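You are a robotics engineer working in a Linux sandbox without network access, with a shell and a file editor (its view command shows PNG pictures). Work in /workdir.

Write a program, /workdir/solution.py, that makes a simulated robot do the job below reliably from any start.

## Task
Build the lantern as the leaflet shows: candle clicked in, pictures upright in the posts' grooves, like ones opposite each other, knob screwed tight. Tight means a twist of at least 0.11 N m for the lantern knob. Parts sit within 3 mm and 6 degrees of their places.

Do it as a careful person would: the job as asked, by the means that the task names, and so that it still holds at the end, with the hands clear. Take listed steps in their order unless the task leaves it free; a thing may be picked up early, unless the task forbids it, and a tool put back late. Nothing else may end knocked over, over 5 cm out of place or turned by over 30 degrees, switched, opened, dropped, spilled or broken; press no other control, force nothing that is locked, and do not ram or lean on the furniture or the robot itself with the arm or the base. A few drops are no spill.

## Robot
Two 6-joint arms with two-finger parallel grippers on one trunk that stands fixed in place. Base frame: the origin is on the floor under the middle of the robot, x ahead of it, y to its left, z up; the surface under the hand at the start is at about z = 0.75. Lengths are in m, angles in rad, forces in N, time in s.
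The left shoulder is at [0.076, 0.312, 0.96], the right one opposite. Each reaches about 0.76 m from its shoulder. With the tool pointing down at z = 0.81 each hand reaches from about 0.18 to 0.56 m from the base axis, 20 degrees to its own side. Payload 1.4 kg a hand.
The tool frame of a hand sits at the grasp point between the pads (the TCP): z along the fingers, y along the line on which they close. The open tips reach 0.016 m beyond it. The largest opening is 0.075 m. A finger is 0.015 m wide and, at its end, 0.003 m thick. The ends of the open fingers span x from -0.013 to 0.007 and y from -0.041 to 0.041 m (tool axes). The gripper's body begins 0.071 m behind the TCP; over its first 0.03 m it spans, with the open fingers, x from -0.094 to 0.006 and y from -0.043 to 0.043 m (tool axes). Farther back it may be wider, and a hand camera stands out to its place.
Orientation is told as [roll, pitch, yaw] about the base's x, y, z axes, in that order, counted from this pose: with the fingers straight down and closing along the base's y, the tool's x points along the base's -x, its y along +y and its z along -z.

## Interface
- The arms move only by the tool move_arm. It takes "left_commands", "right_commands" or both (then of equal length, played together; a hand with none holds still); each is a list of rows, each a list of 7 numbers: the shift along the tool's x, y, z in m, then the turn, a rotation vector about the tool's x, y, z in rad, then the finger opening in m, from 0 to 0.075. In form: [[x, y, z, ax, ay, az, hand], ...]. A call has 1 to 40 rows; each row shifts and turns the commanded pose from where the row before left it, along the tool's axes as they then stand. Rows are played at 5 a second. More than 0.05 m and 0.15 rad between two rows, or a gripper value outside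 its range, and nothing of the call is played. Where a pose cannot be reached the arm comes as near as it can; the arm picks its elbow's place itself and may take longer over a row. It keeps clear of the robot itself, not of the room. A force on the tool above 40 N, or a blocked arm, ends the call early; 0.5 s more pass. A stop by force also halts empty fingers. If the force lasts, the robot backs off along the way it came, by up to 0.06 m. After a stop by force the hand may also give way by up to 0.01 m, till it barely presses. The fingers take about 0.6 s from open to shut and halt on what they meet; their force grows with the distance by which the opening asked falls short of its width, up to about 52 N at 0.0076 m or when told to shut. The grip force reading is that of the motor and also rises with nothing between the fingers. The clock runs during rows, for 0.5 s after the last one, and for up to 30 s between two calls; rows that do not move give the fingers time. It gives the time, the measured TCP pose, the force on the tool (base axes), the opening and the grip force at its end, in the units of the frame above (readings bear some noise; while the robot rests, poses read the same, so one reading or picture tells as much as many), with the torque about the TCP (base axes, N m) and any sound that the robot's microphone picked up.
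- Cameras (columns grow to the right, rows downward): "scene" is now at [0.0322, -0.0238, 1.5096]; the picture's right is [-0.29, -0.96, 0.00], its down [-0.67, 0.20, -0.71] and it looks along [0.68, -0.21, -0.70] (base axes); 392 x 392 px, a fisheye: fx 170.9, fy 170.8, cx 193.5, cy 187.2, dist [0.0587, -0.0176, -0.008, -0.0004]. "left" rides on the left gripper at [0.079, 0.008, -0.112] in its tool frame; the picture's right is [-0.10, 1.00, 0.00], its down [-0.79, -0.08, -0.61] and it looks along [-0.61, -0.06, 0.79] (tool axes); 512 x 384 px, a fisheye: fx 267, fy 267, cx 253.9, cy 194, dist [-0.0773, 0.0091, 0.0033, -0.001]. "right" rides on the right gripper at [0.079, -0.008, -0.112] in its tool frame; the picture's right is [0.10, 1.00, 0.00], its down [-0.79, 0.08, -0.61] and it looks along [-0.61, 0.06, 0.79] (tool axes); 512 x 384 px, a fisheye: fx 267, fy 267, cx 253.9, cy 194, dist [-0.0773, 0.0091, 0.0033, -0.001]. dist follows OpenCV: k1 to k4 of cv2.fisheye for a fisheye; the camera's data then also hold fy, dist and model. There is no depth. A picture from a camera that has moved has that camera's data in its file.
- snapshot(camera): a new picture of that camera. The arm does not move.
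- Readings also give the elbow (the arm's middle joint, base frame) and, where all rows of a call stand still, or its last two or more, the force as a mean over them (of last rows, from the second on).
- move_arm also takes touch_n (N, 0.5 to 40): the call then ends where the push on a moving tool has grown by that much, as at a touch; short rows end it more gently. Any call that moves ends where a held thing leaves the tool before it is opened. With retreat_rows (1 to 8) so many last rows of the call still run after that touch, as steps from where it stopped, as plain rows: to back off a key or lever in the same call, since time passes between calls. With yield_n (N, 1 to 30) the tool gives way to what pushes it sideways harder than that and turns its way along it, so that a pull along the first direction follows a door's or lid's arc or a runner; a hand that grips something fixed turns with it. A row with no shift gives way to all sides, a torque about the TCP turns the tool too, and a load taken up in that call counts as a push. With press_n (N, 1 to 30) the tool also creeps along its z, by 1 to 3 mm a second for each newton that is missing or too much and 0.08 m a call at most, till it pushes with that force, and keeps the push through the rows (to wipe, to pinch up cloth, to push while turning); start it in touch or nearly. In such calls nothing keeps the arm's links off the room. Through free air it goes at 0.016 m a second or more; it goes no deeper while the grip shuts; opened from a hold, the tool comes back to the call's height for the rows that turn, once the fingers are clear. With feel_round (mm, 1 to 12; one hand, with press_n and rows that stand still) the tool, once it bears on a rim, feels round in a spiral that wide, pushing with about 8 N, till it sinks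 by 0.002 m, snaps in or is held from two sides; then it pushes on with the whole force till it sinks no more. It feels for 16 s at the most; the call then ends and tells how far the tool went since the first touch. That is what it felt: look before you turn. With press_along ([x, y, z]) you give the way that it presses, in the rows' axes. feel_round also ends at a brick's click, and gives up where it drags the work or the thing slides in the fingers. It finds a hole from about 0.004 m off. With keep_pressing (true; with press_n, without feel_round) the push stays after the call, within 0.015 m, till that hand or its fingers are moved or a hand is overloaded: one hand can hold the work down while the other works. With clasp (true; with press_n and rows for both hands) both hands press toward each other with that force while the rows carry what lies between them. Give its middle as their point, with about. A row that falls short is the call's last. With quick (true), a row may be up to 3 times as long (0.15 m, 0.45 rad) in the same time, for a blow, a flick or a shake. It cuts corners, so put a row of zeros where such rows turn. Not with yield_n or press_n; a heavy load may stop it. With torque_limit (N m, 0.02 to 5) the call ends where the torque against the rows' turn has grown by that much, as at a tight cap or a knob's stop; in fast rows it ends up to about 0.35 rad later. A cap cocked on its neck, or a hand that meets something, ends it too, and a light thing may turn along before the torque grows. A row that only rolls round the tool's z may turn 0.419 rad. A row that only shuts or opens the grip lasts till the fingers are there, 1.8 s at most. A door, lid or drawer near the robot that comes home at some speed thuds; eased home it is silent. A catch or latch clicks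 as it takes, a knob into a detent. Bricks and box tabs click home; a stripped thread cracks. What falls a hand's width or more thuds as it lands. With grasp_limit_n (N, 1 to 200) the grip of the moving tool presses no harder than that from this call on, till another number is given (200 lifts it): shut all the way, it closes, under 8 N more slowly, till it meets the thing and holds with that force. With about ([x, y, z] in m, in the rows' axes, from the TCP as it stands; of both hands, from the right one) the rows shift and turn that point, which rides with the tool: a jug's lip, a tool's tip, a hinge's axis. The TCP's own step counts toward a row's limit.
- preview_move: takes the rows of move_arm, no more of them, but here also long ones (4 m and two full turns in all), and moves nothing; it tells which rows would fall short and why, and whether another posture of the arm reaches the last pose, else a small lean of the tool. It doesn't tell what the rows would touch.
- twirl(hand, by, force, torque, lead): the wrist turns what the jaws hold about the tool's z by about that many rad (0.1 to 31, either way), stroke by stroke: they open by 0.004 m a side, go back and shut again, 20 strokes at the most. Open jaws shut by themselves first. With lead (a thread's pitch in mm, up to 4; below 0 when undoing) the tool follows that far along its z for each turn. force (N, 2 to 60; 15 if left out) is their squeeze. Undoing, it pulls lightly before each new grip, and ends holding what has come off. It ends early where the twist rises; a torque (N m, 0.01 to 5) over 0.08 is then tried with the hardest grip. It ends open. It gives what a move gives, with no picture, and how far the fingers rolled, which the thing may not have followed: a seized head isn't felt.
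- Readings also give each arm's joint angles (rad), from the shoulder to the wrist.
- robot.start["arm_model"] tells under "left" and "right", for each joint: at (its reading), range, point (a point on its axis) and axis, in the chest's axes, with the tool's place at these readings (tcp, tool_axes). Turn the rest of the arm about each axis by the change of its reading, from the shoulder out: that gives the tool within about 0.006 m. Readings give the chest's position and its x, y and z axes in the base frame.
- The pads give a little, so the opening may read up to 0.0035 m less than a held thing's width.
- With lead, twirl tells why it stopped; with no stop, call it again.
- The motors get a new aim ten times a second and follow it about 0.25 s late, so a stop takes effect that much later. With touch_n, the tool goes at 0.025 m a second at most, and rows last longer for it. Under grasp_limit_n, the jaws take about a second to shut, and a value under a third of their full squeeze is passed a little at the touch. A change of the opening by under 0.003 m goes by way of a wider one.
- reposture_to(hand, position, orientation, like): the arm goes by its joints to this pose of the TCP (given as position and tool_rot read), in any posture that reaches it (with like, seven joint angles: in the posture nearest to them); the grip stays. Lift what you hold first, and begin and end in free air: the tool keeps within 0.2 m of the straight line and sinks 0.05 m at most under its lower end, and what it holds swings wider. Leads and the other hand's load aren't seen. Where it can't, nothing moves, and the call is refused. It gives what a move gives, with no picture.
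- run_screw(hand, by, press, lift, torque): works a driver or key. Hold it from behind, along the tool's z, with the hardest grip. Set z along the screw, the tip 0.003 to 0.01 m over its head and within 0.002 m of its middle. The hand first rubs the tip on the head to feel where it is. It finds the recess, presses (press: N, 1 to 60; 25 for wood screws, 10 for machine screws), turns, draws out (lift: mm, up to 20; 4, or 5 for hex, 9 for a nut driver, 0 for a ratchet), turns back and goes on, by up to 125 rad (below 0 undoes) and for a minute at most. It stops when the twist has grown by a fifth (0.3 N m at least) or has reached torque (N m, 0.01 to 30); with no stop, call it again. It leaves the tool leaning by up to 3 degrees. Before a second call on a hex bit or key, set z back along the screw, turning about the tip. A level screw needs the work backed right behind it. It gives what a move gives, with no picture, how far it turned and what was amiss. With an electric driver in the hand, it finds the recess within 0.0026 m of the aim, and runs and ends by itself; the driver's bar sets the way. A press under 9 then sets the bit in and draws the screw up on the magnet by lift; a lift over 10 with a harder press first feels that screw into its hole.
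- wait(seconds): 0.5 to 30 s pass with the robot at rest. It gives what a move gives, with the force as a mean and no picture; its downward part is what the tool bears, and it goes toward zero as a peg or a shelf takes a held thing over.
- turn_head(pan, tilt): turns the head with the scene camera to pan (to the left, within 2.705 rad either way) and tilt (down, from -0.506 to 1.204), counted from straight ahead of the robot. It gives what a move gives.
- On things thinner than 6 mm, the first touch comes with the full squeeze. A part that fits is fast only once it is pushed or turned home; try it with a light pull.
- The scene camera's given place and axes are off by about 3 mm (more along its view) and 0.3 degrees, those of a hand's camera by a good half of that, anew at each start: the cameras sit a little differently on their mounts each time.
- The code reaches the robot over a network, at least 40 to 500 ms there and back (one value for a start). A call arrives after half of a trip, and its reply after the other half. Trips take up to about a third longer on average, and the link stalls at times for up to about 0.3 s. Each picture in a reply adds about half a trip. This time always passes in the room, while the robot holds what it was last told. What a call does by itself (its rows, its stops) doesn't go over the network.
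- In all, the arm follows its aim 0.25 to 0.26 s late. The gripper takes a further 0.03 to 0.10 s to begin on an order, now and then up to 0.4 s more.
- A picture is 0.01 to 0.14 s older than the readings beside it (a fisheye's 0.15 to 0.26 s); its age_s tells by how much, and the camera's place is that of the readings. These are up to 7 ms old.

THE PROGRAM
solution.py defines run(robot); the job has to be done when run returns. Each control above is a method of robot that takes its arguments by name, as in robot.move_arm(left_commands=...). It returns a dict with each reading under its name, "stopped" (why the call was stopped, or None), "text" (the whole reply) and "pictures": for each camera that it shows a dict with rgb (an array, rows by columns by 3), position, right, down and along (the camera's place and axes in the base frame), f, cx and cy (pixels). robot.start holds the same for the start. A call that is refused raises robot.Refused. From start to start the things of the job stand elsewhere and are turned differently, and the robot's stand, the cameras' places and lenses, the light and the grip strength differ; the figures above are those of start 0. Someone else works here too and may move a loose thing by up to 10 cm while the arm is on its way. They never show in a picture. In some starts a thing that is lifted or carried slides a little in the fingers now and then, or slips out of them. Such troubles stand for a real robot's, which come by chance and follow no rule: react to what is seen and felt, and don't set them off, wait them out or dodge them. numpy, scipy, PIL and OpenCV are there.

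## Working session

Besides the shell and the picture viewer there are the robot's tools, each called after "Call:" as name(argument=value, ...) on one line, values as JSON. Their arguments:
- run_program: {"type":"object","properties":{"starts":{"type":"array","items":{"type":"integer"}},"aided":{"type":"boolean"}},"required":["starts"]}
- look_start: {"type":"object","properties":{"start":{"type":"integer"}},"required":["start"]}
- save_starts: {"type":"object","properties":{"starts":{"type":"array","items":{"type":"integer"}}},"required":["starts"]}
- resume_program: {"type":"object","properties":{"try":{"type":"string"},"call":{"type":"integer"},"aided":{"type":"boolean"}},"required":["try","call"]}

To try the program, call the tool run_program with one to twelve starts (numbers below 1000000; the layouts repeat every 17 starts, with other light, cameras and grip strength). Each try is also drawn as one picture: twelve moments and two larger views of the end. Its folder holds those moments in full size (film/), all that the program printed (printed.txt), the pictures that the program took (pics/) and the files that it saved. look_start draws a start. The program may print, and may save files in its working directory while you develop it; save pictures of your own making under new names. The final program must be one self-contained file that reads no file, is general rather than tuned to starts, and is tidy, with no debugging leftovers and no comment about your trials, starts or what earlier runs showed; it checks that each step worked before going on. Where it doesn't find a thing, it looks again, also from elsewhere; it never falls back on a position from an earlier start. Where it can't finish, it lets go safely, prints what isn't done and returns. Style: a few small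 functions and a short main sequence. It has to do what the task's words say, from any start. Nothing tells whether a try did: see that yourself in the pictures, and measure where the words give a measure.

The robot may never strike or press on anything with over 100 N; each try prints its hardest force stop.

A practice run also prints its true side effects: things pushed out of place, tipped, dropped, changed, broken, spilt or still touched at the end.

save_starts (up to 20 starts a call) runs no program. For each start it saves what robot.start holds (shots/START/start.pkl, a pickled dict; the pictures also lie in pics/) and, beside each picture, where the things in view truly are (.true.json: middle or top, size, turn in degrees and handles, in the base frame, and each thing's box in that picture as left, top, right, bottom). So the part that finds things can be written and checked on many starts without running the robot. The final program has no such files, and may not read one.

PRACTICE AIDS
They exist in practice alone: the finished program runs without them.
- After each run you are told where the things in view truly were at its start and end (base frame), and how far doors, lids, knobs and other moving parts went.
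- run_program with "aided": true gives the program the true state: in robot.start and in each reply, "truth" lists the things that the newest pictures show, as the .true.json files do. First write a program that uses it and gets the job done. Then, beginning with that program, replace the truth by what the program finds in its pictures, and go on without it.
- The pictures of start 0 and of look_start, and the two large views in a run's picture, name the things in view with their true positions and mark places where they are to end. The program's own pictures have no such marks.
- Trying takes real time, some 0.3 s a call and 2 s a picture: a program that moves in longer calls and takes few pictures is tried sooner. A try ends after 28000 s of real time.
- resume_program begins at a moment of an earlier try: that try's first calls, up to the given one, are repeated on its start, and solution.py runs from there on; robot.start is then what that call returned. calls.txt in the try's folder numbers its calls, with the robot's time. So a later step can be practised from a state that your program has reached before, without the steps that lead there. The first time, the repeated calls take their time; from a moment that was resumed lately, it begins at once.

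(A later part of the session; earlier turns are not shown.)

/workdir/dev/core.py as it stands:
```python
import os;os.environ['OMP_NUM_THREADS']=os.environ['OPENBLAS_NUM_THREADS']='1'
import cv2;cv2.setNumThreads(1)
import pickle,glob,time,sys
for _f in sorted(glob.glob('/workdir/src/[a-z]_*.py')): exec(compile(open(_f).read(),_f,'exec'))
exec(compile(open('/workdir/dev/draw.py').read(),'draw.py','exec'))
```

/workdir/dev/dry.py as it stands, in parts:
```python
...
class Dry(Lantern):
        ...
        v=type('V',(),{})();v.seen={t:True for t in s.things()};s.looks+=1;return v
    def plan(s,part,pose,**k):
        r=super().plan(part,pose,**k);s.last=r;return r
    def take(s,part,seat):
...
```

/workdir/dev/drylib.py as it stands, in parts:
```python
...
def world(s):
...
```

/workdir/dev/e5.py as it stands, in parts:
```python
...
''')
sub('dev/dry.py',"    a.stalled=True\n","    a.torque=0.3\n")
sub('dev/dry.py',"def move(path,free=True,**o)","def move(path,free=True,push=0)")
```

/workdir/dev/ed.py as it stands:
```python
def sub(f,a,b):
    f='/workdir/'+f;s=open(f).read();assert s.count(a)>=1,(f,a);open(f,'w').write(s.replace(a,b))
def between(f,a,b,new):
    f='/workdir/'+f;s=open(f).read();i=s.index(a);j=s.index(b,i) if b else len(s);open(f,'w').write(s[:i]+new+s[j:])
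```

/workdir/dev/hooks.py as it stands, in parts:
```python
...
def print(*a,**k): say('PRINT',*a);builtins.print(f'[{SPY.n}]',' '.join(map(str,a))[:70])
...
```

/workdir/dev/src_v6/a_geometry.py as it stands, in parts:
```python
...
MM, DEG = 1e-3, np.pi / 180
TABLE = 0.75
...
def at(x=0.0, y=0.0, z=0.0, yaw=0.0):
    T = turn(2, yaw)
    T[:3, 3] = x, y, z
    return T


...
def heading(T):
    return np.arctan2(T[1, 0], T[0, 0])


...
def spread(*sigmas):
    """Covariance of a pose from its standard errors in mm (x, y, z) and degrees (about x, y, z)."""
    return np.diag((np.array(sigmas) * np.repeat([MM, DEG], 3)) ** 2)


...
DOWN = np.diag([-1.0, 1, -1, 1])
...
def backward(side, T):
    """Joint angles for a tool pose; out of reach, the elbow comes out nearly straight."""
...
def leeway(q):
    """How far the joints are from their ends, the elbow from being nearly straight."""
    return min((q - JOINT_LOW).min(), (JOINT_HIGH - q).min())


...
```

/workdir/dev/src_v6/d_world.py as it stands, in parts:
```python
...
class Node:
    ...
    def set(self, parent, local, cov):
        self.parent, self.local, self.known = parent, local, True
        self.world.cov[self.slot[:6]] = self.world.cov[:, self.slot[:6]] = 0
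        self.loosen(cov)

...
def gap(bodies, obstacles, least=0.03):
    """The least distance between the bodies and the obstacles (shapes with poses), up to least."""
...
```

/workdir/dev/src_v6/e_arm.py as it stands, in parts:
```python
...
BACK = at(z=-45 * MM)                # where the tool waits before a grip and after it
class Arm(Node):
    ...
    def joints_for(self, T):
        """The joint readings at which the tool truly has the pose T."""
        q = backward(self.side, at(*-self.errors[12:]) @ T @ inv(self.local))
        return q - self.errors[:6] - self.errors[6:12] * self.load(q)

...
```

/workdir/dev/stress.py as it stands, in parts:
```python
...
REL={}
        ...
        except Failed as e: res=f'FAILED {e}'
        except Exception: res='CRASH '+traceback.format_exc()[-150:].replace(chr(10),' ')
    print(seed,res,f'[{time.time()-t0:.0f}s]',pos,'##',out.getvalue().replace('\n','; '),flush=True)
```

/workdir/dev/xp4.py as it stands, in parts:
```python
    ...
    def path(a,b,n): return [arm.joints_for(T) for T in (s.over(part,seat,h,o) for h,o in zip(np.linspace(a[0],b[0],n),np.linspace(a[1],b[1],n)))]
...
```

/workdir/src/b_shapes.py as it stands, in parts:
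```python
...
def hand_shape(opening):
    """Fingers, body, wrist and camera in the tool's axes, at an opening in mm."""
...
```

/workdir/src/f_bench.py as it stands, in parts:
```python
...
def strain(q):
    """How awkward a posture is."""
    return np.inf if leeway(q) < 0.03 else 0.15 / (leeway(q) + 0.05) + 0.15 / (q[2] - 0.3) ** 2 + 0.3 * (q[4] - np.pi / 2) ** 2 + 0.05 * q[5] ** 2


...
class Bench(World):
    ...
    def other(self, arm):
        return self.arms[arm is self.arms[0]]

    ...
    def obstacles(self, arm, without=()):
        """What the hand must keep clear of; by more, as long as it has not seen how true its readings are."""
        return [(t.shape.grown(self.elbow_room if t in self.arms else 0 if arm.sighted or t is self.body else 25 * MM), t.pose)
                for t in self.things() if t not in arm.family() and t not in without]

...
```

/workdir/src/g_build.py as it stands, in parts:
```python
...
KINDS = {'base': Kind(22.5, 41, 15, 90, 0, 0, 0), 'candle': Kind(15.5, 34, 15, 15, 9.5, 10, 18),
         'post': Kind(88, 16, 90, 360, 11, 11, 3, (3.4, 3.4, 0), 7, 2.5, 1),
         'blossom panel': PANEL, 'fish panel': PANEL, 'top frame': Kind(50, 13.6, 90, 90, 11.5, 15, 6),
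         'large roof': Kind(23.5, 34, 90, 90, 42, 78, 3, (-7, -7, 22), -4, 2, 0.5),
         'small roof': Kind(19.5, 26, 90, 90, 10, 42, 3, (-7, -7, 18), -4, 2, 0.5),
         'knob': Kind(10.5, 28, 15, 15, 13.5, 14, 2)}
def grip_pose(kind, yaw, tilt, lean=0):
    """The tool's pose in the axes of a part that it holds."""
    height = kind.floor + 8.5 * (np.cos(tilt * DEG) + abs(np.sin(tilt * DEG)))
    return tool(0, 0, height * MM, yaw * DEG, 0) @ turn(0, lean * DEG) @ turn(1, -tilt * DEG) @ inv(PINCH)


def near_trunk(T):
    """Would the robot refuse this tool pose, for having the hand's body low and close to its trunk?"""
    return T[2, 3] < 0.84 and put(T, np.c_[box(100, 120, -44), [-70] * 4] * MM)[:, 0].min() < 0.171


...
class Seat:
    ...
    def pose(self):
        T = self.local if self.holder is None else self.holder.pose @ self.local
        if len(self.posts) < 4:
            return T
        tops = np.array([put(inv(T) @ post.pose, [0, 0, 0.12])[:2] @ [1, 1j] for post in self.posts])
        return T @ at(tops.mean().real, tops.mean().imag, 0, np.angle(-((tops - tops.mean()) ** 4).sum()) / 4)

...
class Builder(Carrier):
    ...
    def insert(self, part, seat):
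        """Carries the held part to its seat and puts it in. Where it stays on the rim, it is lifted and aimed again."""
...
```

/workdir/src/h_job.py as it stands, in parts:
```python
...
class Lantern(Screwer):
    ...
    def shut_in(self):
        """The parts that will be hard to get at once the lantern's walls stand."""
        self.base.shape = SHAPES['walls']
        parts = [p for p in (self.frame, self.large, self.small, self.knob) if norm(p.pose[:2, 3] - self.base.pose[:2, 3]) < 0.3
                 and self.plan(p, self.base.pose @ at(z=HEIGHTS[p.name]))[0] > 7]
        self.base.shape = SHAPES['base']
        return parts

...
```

```bash
cd /workdir; pkill -f dev/stress.py; python3 - <<'EOF'
import sys
sys.path.insert(0,'dev')
from ed import *
for d in ('dev/dry.py','dev/drylib.py'):
    sub(d,"def plan(s,part,pose):\n        r=super().plan(part,pose);","def plan(s,part,pose,**k):\n        r=super().plan(part,pose,**k);")
sub('dev/stress.py',"traceback.format_exc()[-300:]","traceback.format_exc()[-150:].replace(chr(10),' ')")
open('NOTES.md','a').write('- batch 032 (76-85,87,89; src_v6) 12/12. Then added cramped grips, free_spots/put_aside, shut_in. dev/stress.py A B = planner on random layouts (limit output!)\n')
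EOF
cat > dev/sr.sh <<'EOF'
cat /tmp/s1.txt /tmp/s2.txt | wc -l; cat /tmp/s1.txt /tmp/s2.txt | grep -v "^[0-9]* ok" | head -12 | awk '{print substr($0,1,250) " ... " substr($0,length($0)-90)}'
EOF
(timeout 540 python3 dev/stress.py 0 100 > /tmp/s1.txt 2>&1 & timeout 540 python3 dev/stress.py 100 200 > /tmp/s2.txt 2>&1; wait); sh dev/sr.sh
```

```text
34
5 FAILED the candle is not in its place [43s] rac[0.52, 0.21] bas[0.54, -0.02] top[0.46, -0.24] lar[0.6, -0.24] sma[0.62, -0.37] kno[0.39, -0.43] can[0.62, 0.13] ##  base:r1.3 t30 46>15>[0.39, -0.02]no grip takes the candle to its place; no grip take ... o its place; no grip takes the candle to its place; no grip takes the candle to its place; 
107 FAILED the candle is not in its place [46s] rac[0.49, 0.15] bas[0.58, -0.12] top[0.41, -0.27] lar[0.61, -0.37] sma[0.58, -0.51] kno[0.43, -0.44] can[0.59, 0.07] ##  base:r1.3 t30 22>45>[0.36, -0.04]no grip takes the candle to its place; no grip t ... o its place; no grip takes the candle to its place; no grip takes the candle to its place; 
108 FAILED the candle is not in its place [38s] rac[0.53, 0.18] bas[0.41, -0.02] top[0.44, -0.26] lar[0.63, -0.24] sma[0.61, -0.41] kno[0.38, -0.42] can[0.63, 0.23] ##  base:l1.1 t30 -48>-45>[0.4, -0.03]no grip takes the candle to its place; no grip  ... o its place; no grip takes the candle to its place; no grip takes the candle to its place; 
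```

```bash
cd /workdir; cat > /tmp/k.py <<'EOF'
import sys;sys.path.insert(0,'dev')
from stress import *
def best(b,part,floor,extra,tilts,step):
    kind=KINDS[part.name]._replace(floor=floor);out=[]
    for arm in b.arms:
        obs=b.obstacles(arm,[b.other(arm),part]);hand=hand_shape(round(kind.width+extra))
        for yaw in np.arange(0,360,step):
            for tilt in tilts:
                T=part.pose@grip_pose(kind,yaw,tilt)
                if leeway(backward(arm.side,T))<-0.3 or near_trunk(T) or max(strain(arm.joints_for(U)) for U in (T,T@BACK,at(z=0.025)@T))==np.inf: continue
                out.append((float(round(gap([(hand,T),(hand,T@BACK)],obs,0.012)/MM,1)),arm.name[0],round(heading(T@DOWN)/DEG),tilt))
    return max(out,default=None)
b=world(0);Z=spread(0,0,0,0,0,0)
for p in (b.base,b.frame,b.large,b.small,b.knob): p.known=False
for s in (5,14,15,16,3):
  rel=REL['candle'][s];print(s,rel.round(3))
  for X,Y in ((0.545,0.22),(0.495,0.22),(0.495,0.12),(0.445,0.07)):
    R=at(X,Y,TABLE);b.rack.set(None,R,Z);b.leaflet.set(None,R,Z);b.candle.set(None,at(X+rel[0],Y+rel[1],0.755),Z);p=b.candle
    print('  ',X,Y,round(np.hypot(X+rel[0]-0.06,Y+rel[1]-0.3),2),best(b,p,15.5,22,range(-10,61,5),5),best(b,p,23,10,range(-10,61,5),5),flush=True)
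EOF
python3 /tmp/k.py
```

```text
5 [ 0.1   -0.078]
   0.545 0.22 0.61 (-6.7, 'l', -65, 45) (-6.5, 'l', -65, 55)
   0.495 0.22 0.56 (-5.2, 'l', 15, 20) (-2.6, 'l', 15, 20)
   0.495 0.12 0.59 (-4.7, 'l', -90, 55) (0.8, 'l', -90, 55)
   0.445 0.07 0.57 (1.8, 'l', -100, 55) (5.9, 'l', -100, 55)
14 [ 0.159 -0.059]
   0.545 0.22 0.66 (-4.9, 'l', -10, 45) (-3.3, 'l', -5, 45)
   0.495 0.22 0.61 (12.0, 'l', -70, 50) (12.0, 'l', -70, 55)
   0.495 0.12 0.64 (8.3, 'l', -65, 50) (12.0, 'l', -70, 55)
   0.445 0.07 0.62 (12.0, 'r', 80, 50) (12.0, 'r', 85, 55)
15 [0.101 0.057]
   0.545 0.22 0.59 (-5.1, 'l', -20, 25) (0.1, 'l', 0, 25)
   0.495 0.22 0.54 (12.0, 'l', 0, 15) (12.0, 'l', 5, 15)
   0.495 0.12 0.55 (2.8, 'l', 10, 20) (8.5, 'l', 0, 20)
   0.445 0.07 0.52 (12.0, 'l', 15, 10) (12.0, 'l', 15, 10)
16 [ 0.127 -0.071]
   0.545 0.22 0.63 (-4.3, 'l', -40, 40) (-4.5, 'l', -5, 35)
   0.495 0.22 0.58 (5.4, 'l', -80, 55) (10.4, 'l', -80, 50)
   0.495 0.12 0.62 (5.4, 'l', -80, 55) (8.8, 'l', -80, 55)
   0.445 0.07 0.59 (12.0, 'r', 90, 50) (12.0, 'r', 95, 55)
3 [0.007 0.13 ]
   0.545 0.22 0.49 (12.0, 'l', 125, 0) (12.0, 'l', 125, 0)
   0.495 0.22 0.45 (12.0, 'l', 130, -10) (12.0, 'l', 130, -10)
   0.495 0.12 0.45 (12.0, 'l', 115, -5) (12.0, 'l', 115, -5)
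   0.445 0.07 0.4 (12.0, 'l', 110, -10) (12.0, 'l', 110, -10)
```

```bash
cd /workdir; ls; ls src dev; wc -l src/*.py solution.py
```

```text
dev
pics
runs
shots
solution.py
src
start0
dev:
a.png
b.png
b.sh
build.py
c1.py
c2.py
col.py
core.py
dim.json
draw.py
dry.py
drylib.py
e1.py
e2.py
e3.py
e4.py
e5.py
ed.py
f1.py
f2.py
g1.py
g2.py
g3.py
g4.py
g5.py
g6.py
g7.py
hooks.py
k0.py
kin.py
kin_core.py
lib0.py
lib1.py
m0.py
m1.py
m2.py
m3.py
m4.py
m5.py
m6.py
m7.py
mask_left.npy
mask_right.npy
med_left.png
med_right.png
mont.py
probe.pkl
rp.py
sr.sh
src_v1
src_v2
src_v3
src_v4
src_v5
src_v6
stress.py
t1.py
t2.py
t3.py
t4.py
t5.py
t6.py
t7.py
t8.py
t8_0.pkl
t8_7.pkl
t9.py
tab.py
vis0.py
w1.py
w10.py
w2.py
w3.py
w4.py
w5.py
w6.py
w7.py
w8.py
w9.py
x1.py
x2.py
x3.py
xp1.py
xp10.py
xp2.py
xp3.py
xp4.py
xp5.py
xp6.py
xp7.py
xp8.py
xp9.py
y1.py
y2.py
y3.py
y4.py
z1.py
z10.py
z11.py
z12.py
z13.py
z14.py
z15.py
z2.py
z3.py
z4.py
z5.py
z6.py
z7.pkl
z7.py
z8.py
z9.py

src:
a_geometry.py
b_shapes.py
c_view.py
d_world.py
e_arm.py
f_bench.py
g_build.py
h_job.py
   130 src/a_geometry.py
   150 src/b_shapes.py
   100 src/c_view.py
   180 src/d_world.py
   174 src/e_arm.py
   284 src/f_bench.py
   454 src/g_build.py
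   167 src/h_job.py
  1639 solution.py
  3278 total
```

```bash
cd /workdir; cat src/a_geometry.py src/b_shapes.py src/c_view.py
```

```text
"""Builds the lantern kit with two arms.

Every part has a block model. The models are fitted to the pictures, and one Kalman filter keeps
the poses of the parts together with the errors of the arms and cameras. Grips and paths are
planned on these models, and every step is checked by a new look.
"""
import collections
import contextlib
import copy
import functools
import itertools
import re

import cv2
import numpy as np
from numpy.linalg import inv, norm
from scipy import ndimage
from scipy.spatial import ConvexHull
from scipy.spatial.transform import Rotation

MM, DEG = 1e-3, np.pi / 180
TABLE = 0.75
OPEN = 0.075
SIDE = {'left': 1, 'right': -1}
RNG = np.random.default_rng(0)


class Failed(Exception):
    """A step did not work."""


# ---------------------------------------------------------------- poses

def turn(axis, angle):
    """Rotation about x, y or z (0, 1, 2) as a 4 x 4 pose."""
    T, i, j = np.eye(4), (axis + 1) % 3, (axis + 2) % 3
    T[i, i] = T[j, j] = np.cos(angle)
    T[j, i], T[i, j] = np.sin(angle), -np.sin(angle)
    return T


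def at(x=0.0, y=0.0, z=0.0, yaw=0.0):
    T = turn(2, yaw)
    T[:3, 3] = x, y, z
    return T


def twist(v):
    """The pose with shift v[:3] and rotation vector v[3:]."""
    T = at(*v[:3])
    T[:3, :3] = cv2.Rodrigues(np.array(v[3:], float))[0]
    return T


def untwist(T):
    return np.r_[T[:3, 3], Rotation.from_matrix(T[:3, :3]).as_rotvec()]


def adjoint(T):
    """Carries a small motion from the axes of T to those that T is given in."""
    A = np.kron(np.eye(2), T[:3, :3])
    A[:3, 3:] = np.cross(T[:3, 3], T[:3, :3].T).T
    return A


def put(T, points):
    return np.asarray(points) @ T[:3, :3].T + T[:3, 3]


def unit(v):
    return v / np.maximum(norm(v, axis=-1, keepdims=True), 1e-12)


def heading(T):
    return np.arctan2(T[1, 0], T[0, 0])


def wrap(angle, period=2 * np.pi):
    return (angle + period / 2) % period - period / 2


def spread(*sigmas):
    """Covariance of a pose from its standard errors in mm (x, y, z) and degrees (about x, y, z)."""
    return np.diag((np.array(sigmas) * np.repeat([MM, DEG], 3)) ** 2)


# ---------------------------------------------------------------- kinematics

DOWN = np.diag([-1.0, 1, -1, 1])
JOINT_LOW = np.array([-2.58, -1.535, 0.45, -1.535, 0.035, -2.059])
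JOINT_HIGH = np.array([3.02, 2.059, 3.054, 1.535, 3.106, 2.059])


def forward(side, q):
    """Tool pose at the joint angles q, with a point on each joint's axis and its direction."""
    links = [(2, -side * q[0], (0.06, 0.3 * side, 0.96), -side), (1, q[1], (0.02, 0, 0), 1),
             (1, q[2] - np.pi / 2, (0, 0, 0.264), 1), (1, q[3] - np.pi / 2, (0.245, 0, 0.06), 1),
             (0, side * (q[4] - np.pi / 2), (0, 0, -0.074), side), (2, side * q[5], (0, 0, 0), side)]
    T, points, axes = np.eye(4), [], []
    for axis, angle, offset, sense in links:
        T = T @ at(*offset) @ turn(axis, angle)
        points.append(T[:3, 3])
        axes.append(sense * T[:3, axis])
    return T @ DOWN @ at(0.044, 0, 0.1663), np.array(points), np.array(axes)


def backward(side, T):
    """Joint angles for a tool pose; out of reach, the elbow comes out nearly straight."""
    wrist = put(T, [-0.044, 0, -0.1663]) - [0.06, 0.3 * side, 0.96]
    azimuth = np.arctan2(wrist[1], wrist[0])
    Q = turn(2, -azimuth) @ T
    pitch, out = np.arctan2(Q[0, 2], -Q[2, 2]), np.arcsin(np.clip(Q[1, 2], -1, 1))
    u, v = norm(wrist[:2]) - 0.02 - 0.074 * np.sin(pitch), wrist[2] + 0.074 * np.cos(pitch)
    upper, fore = 0.264, np.hypot(0.245, 0.06)
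    bend = np.arccos(np.clip((u * u + v * v - upper ** 2 - fore ** 2) / (2 * upper * fore), -1, 0.99))
    shoulder = np.arctan2(u, v) - np.arctan2(fore * np.sin(bend), upper + fore * np.cos(bend))
    elbow = bend + np.arctan2(0.06, 0.245)
    roll = heading(turn(0, -out) @ turn(1, pitch) @ Q @ DOWN)
    return np.array([-side * azimuth, shoulder, elbow, np.pi - pitch - shoulder - elbow,
                     np.pi / 2 + side * out, side * roll])


def leeway(q):
    """How far the joints are from their ends, the elbow from being nearly straight."""
    return min((q - JOINT_LOW).min(), (JOINT_HIGH - q).min())


def tool(x, y, z, yaw, tilt):
    """Tool pose whose fingers point down, and forward by tilt in the direction yaw."""
    return at(x, y, z, yaw) @ turn(1, -tilt) @ DOWN


# ---------------------------------------------------------------- models of the things (mm)

# colour against the table's: mean and deviation of log red/green, log blue/green and log green
COLOURS = {'brown': ((0.33, -0.12, -1.05), (0.12, 0.09, 0.45)), 'red': ((0.85, -0.2, -1.15), (0.22, 0.16, 0.4)),
           'green': ((-0.45, -0.2, -0.4), (0.18, 0.1, 0.3)), 'brass': ((0.23, -0.8, -0.6), (0.12, 0.28, 0.45)),
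           'yellow': ((0.23, -0.8, -0.3), (0.1, 0.3, 0.35)), 'white': ((0.01, -0.05, 0.45), (0.05, 0.06, 0.17)),
           'paper': ((0.12, -0.11, -0.15), (0.06, 0.07, 0.3)), 'wood': ((0.17, -0.26, -0.03), (0.06, 0.08, 0.3)),
           'flame': ((0.38, -0.85, -0.5), (0.1, 0.26, 0.45)), 'black': ((0.0, 0.05, -1.7), (0.1, 0.12, 0.5)),
           'wax': ((0.025, -0.07, 0.0), (0.04, 0.06, 0.55))}
SHARP, SOFT, SKIN = range(3)       # kinds of lines: edges that show, lines that don't, lines that show a face's colour
CORNERS = np.array([(1, 1), (-1, 1), (-1, -1), (1, -1)])


def hues(*names):
    return np.array([list(COLOURS).index(name) for name in names])


def box(length, width=None, x=0, y=0):
    return CORNERS * [length / 2, (width or length) / 2] + [x, y]


def disc(diameter, sides=24):
    angles = np.arange(sides) * 2 * np.pi / sides
    return diameter / 2 * np.c_[np.cos(angles), np.sin(angles)]


def block(colour, outline, z0, z1, top=None, shows='lusft'):
    """A prism or frustum; shows tells what can be made out: lower, upper and side edges, faces, top."""
    A, B = (np.c_[o, np.full(len(o), z)] * MM for o, z in ((outline, z0), (outline if top is None else top, z1)))
    A2, B2 = np.roll(A, -1, 0), np.roll(B, -1, 0)
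    faces, up = unit(np.cross(B2 - A, B - A2)), np.tile([0, 0, 1.0], (len(A), 1))
    lines = {'l': (A, A2, faces, -up), 'u': (B, B2, faces, up), 's': (A, B, faces, np.roll(faces, 1, 0)),
             'f': ((A + B) / 2, (A2 + B2) / 2, faces, faces), 't': (0.7 * B + 0.3 * B.mean(0), 0.7 * B2 + 0.3 * B.mean(0), up, up)}
    edges = [(*line, colour, SOFT if key not in shows else SKIN if key in 'ft' else SHARP)
             for key in lines for line in zip(*lines[key])]
    bounds = np.r_[np.eye(3), -np.eye(3)]
    planes = np.r_[ConvexHull(np.r_[A, B]).equations, np.c_[bounds, -(np.r_[A, B] @ bounds.T).max(0)]]
    return edges, np.unique(planes.round(6), axis=0)


def hole(outline, z):
    A = np.c_[outline, np.full(len(outline), z)] * MM
    return [(a, b, (0, 0, 1), (0, 0, 1), 'black', SHARP) for a, b in zip(A, np.roll(A, -1, 0))], None


def stressed(piece, times):
    """The edges that show of a piece, so many times over: short edges must hold their own against long ones."""
    return [edge for edge in piece[0] if edge[-1] == SHARP] * times, None


class Shape:
    """Convex solids, and points along their edges with the edge's direction and its two faces."""

    def __init__(self, *pieces, step=2 * MM):
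        solids = [solid for _, solid in pieces if solid is not None]
        self.planes, self.firsts = np.concatenate(solids), np.cumsum([0] + [len(s) for s in solids[:-1]])
        start, end, face1, face2, colour, kind = map(np.array, zip(*(e for edges, _ in pieces for e in edges)))
        counts = np.maximum(1, np.round(norm(end - start, axis=1) / step - 0.6)).astype(int)
        i = np.repeat(np.arange(len(counts)), counts)
        share = np.concatenate([np.arange(1, n + 1) / (n + 1) for n in counts])
        self.points = start[i] + share[:, None] * (end - start)[i]
        self.along, self.face1, self.face2 = unit(end - start)[i], face1[i], face2[i]
        self.colour, self.kind = hues(*colour)[i], kind[i]
        bend = (self.face1 * self.face2).sum(1)
        self.crease = (bend < 0.8) | (bend > 0.99999)
        self.middle = (self.points.min(0) + self.points.max(0)) / 2
        self.radius = norm(self.points - self.middle, axis=1).max()

    def skin(self, close):
        """The points whose colour tells the thing. The candle is a white spot from afar, a flame on wax from close by."""
        return (self.kind == SKIN) & ~np.isin(self.colour, hues('white') if close else hues('flame', 'wax'))

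    def grown(self, margin):
        shape = copy.copy(self)
        shape.planes, shape.radius = self.planes - [0, 0, 0, margin], self.radius + margin
        return shape

    def distance(self, points):
        """Roughly how far each point lies outside (below 0: inside)."""
        return np.maximum.reduceat(self.planes[:, :3] @ points.T + self.planes[:, 3:], self.firsts).min(0)

    def hides(self, eye, points, margin):
        """Which lines of sight enter one of the solids, grown by the margin."""
        rate = self.planes[:, :3] @ (points - eye).T + 1e-12
        cut = (margin - self.planes @ np.r_[eye, 1])[:, None] / rate
        leaves = np.minimum.reduceat(np.where(rate > 0, cut, 1), self.firsts)
        enters = np.maximum.reduceat(np.where(rate < 0, cut, 0), self.firsts)
        return ((np.minimum(leaves, 1) > enters) & (enters > 0)).any(0)


def roof(width, eave, collar, z0, z1):
    return Shape(block('green', box(width), 0, eave, shows='lu'), block('green', box(width), eave, 0.6 * z0, box(collar), 'f'),
                 block('red', box(collar), z0, z1), hole(box(14.6), z1))


def post_shape(section):
    return Shape(block('red', section, 11.3, 112, shows='lusf'), block('red', box(6.8), 0, 11.3, shows='s'),
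                 block('red', box(6.8), 112, 121.3, shows='s'), block('red', box(6.8), 121.3, 123, box(5.5), 'u'),
                 stressed(block('red', section, 11.3, 112, shows='l'), 7), stressed(block('red', section, 11.3, 112, shows='u'), 2))


@functools.lru_cache(None)
def hand_shape(opening):
    """Fingers, body, wrist and camera in the tool's axes, at an opening in mm."""
    levels = [(-69, 8, -94, 22), (-55, 10, -75, 21), (-30, 7.5, -36, 13.6), (-5, 5, -21.4, 8), (15.5, 6.5, -5.5, 3)]
    pieces = [block('black', box(100, 86, -44), -101, -71), block('black', box(75, 75, -44), -200, -101),
              block('black', box(46, 50, 90), -155, -118)]
    for sign in (1, -1):
        rings = [(box(near - far, thick, (near + far) / 2, sign * (opening + thick) / 2), z) for z, near, far, thick in levels]
        pieces += [block('black', a, z0, z1, b) for (a, z0), (b, z1) in zip(rings, rings[1:])]
    return Shape(*pieces, step=5 * MM)


PITCH = 46.1
POST_SECTION = np.array([(8, 8), (2, 8), (2, 4), (-2, 4), (-2, 8), (-8, 8), (-8, -8), (8, -8), (8, -2), (4, -2), (4, 2), (8, 2)])
SHAPES = {
    'base': Shape(block('brown', box(132), 0, 8), block('brown', box(120), 8, 21), block('brass', disc(41), 21, 30, shows='lus'),
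                  hole(disc(36.8), 30), *(hole(box(7.6) + PITCH * c, 21) for c in CORNERS)),
    'candle': Shape(block('wax', disc(34), 0, 33), block('white', disc(34), 32, 33, shows='t'),
                    block('flame', disc(5, 12), 35, 40, disc(8.6, 12), 's'),
                    block('flame', disc(8.6, 12), 40, 47, disc(6, 12), 'sf'), block('flame', disc(6, 12), 47, 55, disc(1, 12), 's')),
    'post': post_shape(POST_SECTION),
    'plain post': post_shape(box(16)),
    'blossom panel': Shape(block('paper', box(83, 3), 0, 100, shows='lusf')),
    'fish panel': Shape(block('yellow', box(83, 3), 0, 100, shows='lusf')),
    'top frame': Shape(block('brown', box(116), 0, 11), block('brown', box(13.6), 11, 75, shows='lusf'),
                       block('brass', disc(4.5, 12), 75, 89, shows='lus'),
                       *(hole(box(size) + pitch * c, 11) for size, pitch in ((7.6, PITCH), (25, 21.6)) for c in CORNERS)),
    'large roof': roof(146, 2, 34, 22, 36),
    'small roof': roof(94, 1, 26, 18, 30),
    'knob': Shape(block('brass', disc(20), 0, 16, shows='lsf'), block('brass', disc(27.4), 16, 27),
                  block('brass', disc(26), 27, 32, disc(10), 'sf'), block('brass', disc(10), 32, 38, disc(4), 'sf')),
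    'rack': Shape(block('wood', box(280, 230), 0, 4, shows='ut'), block('wood', box(205, 39, -22, -85), 4, 20, shows='lus'),
                  *(block('wood', box(14, 68, 52 * i - 102, 40), 4, 20, shows='') for i in range(4)), step=5 * MM),
    'walls': Shape(block('brown', box(132), 0, 8), block('brown', box(120), 8, 121), step=5 * MM),
    'leaflet': Shape(block('white', box(120, 410, 260, -275), 0, 250, box(10, 410, 300, -275)), step=20 * MM),
    'robot': Shape(block('black', box(400, 1000, -52), 700, 890), block('black', box(100, 100, -60), 890, 1400),
                   block('black', box(900, 2000, 580), 700, 750),
                   *(block('black', disc(110, 8) + [60, y], 890, 1020) for y in (300, -300)), step=50 * MM),
}
# the match at which a thing counts as seen, in the order in which things are fitted to a picture
SEEN = {'base': 0.6, 'large roof': 0.7, 'top frame': 0.6, 'small roof': 0.7, 'rack': 0.45, 'post': 0.5,
        'fish panel': 0.45, 'blossom panel': 0.4, 'knob': 0.55, 'candle': 0.38}
ROUND = ('candle', 'knob')
LEAN = {'base': 0.1, 'rack': 0.1, 'candle': 5, 'knob': 3}      # by how many degrees a thing may stand askew, if not by 1
UPRIGHT = np.eye(4)
LYING = {'candle': at(-0.0165, 0, 0.017) @ turn(1, np.pi / 2), 'knob': at(-0.02, 0, 0.01) @ turn(1, 81 * DEG),
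         'post': at(-0.0615, 0, 0.008) @ turn(1, np.pi / 2)}


# ---------------------------------------------------------------- pictures

def lookup(image, uv):
    flat = uv.reshape(len(uv), -1, 2).astype(np.float32)
    values = cv2.remap(image, flat, None, cv2.INTER_LINEAR, borderMode=cv2.BORDER_REPLICATE)
    return values.reshape(uv.shape[:-1] + image.shape[2:])


def picture_pose(picture):
    U, _, V = np.linalg.svd(np.c_[picture['right'], picture['down'], picture['along']])
    T = at(*picture['position'])
    T[:3, :3] = U @ V
    return T


def project(picture, points):
    """Pixels of points given in the axes of a fisheye camera."""
    radius = np.maximum(np.hypot(points[..., 0], points[..., 1]), 1e-9)
    angle = np.minimum(np.arctan2(radius, points[..., 2]), 1.5)
    bent = angle * np.polyval(np.r_[picture['dist'][::-1], 1], angle ** 2)
    return points[..., :2] * (bent / radius)[..., None] * [picture['f'], picture['fy']] + [picture['cx'], picture['cy']]


def usable(picture, uv):
    """Which pixels show the room, rather than the lens's rim or the gripper's own body."""
    height, width = picture['rgb'].shape[:2]
    u, v = np.moveaxis(uv, -1, 0)
    inside = (u > 3) & (u < width - 4) & (v > 3) & (v < height - 4) & (np.hypot(u - picture['cx'], v - picture['cy']) < 260)
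    return inside & ((width == height) | (v < 260) | (u < 90) | (u > 425))


def table_grid(z=TABLE, step=5 * MM):
    return np.stack(np.meshgrid(np.arange(0.15, 0.8, step), np.arange(-0.7, 0.6, step), [z], indexing='ij'), -1)[:, :, 0]


def table_colour(picture):
    """The colour in which this camera shows the grey table."""
    uv = project(picture, put(inv(picture_pose(picture)), table_grid()[30:100].reshape(-1, 3)))
    colours = lookup(cv2.blur(picture['rgb'].astype(np.float32), (3, 3)), uv[usable(picture, uv)]) + 1
    colours = colours[colours[:, 1] > 0.6 * np.median(colours[:, 1])]
    tints, tint = np.log(colours / colours[:, 1:2]), np.array([0.07, 0, -0.1])
    for width in (0.15, 0.1, 0.06, 0.06):
        alike = np.abs(tints - tint).max(1) < width
        tint = np.median(tints[alike], axis=0)
    return np.median(colours[alike], axis=0).astype(np.float32)


class View:
    """A picture made ready for matching: its logarithm and how like each colour its pixels are."""

    def __init__(self, picture, camera):
        self.picture, self.camera, self.blurred = picture, camera, {}
        self.image = cv2.GaussianBlur(picture['rgb'].astype(np.float32), (0, 0), 0.6) / camera.grey
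        self.log = np.log(self.image + 0.04)
        red, green, blue = np.moveaxis(self.log, -1, 0)
        tone = np.dstack([red - green, blue - green, green])
        self.likeness = np.float32([np.exp(-0.25 * (((tone - mean) / sd) ** 2).sum(2)) for mean, sd in COLOURS.values()])

    def match(self, edges, uv, blur):
        """Per edge point at the pixels uv: is there an edge, with the thing's colour on its inner side?"""
        if blur not in self.blurred:
            stack = self.likeness.reshape(-1, self.log.shape[1])
            self.blurred[blur] = [cv2.GaussianBlur(m, (0, 0), 0.6 * blur) for m in (self.log, stack)]
        log, likeness = self.blurred[blur]
        outer, inner = uv + blur * edges['normal'], uv - blur * edges['normal']
        step = norm(lookup(log, outer) - lookup(log, inner), axis=-1)
        page = np.outer(edges['colour'], [0, len(log)])
        contrast = lookup(likeness, inner + page) - lookup(likeness, outer + page)
        return step / (step + 0.2) + contrast * edges['outline']

    def search(self, edges, cov):
        """The change of state, among those that cov allows, that lays the edges best on the picture."""
        edges = {key: value[::1 + len(value) // 200] for key, value in edges.items()}
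        values, vectors = np.linalg.eigh(cov)
        root = vectors * np.sqrt(values.clip(0))
        motion = (edges['rates'] @ root).reshape(-1, len(cov))
        _, sizes, modes = np.linalg.svd(motion / np.sqrt(len(edges['uv'])), full_matrices=False)
        sizes, modes = sizes[:12], modes[:12]
        tries = np.r_[np.zeros((1, len(sizes))), 1.3 * RNG.normal(size=(1200 if sizes[0] > 3 else 200, len(sizes)))]
        for blur in [b for b in (8, 5, 3, 2) if b < sizes[0] / 2] + [1.4, 1, 1]:
            uv = edges['uv'] + (tries @ modes @ motion.T).reshape(len(tries), -1, 2)
            score = self.match(edges, uv, blur).mean(1) - 0.004 * (tries ** 2).sum(1)
            best = tries[np.argsort(-score)[:20]]
            jitter = RNG.normal(size=(280, len(sizes))) / np.hypot(2, 2 * sizes / blur)
            tries = np.r_[best, np.repeat(best, 14, axis=0) + jitter]
        return root @ modes.T @ best[0]

    def offsets(self, edges, reach):
        """How far along its normal each edge point is from an edge in the picture, and how plain that is."""
        steps, normal = np.arange(-reach - 1, reach + 1.1, 0.5), edges['normal'][:, None]
        line = edges['uv'][:, None] + steps[:, None] * normal
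        profile = np.mean([lookup(self.image, line + k * normal[..., ::-1] * [1, -1]) for k in (-1, 0, 1)], axis=0)
        slope = norm(profile[:, 2:] - profile[:, :-2], axis=2)
        before, here, after = slope[:, :-2], slope[:, 1:-1], slope[:, 2:]
        plain = here / (here + 0.15 * profile[:, 2:-2].mean(2) + 0.025) * ((here > before) & (here >= after))
        pick = np.arange(len(line)), (plain * np.exp(-(steps[2:-2] / reach) ** 2)).argmax(1)
        fraction = 0.25 * (before - after) / np.minimum(before - 2 * here + after, -1e-6)
        return (steps[2:-2] + fraction.clip(-0.5, 0.5))[pick], plain[pick]
```

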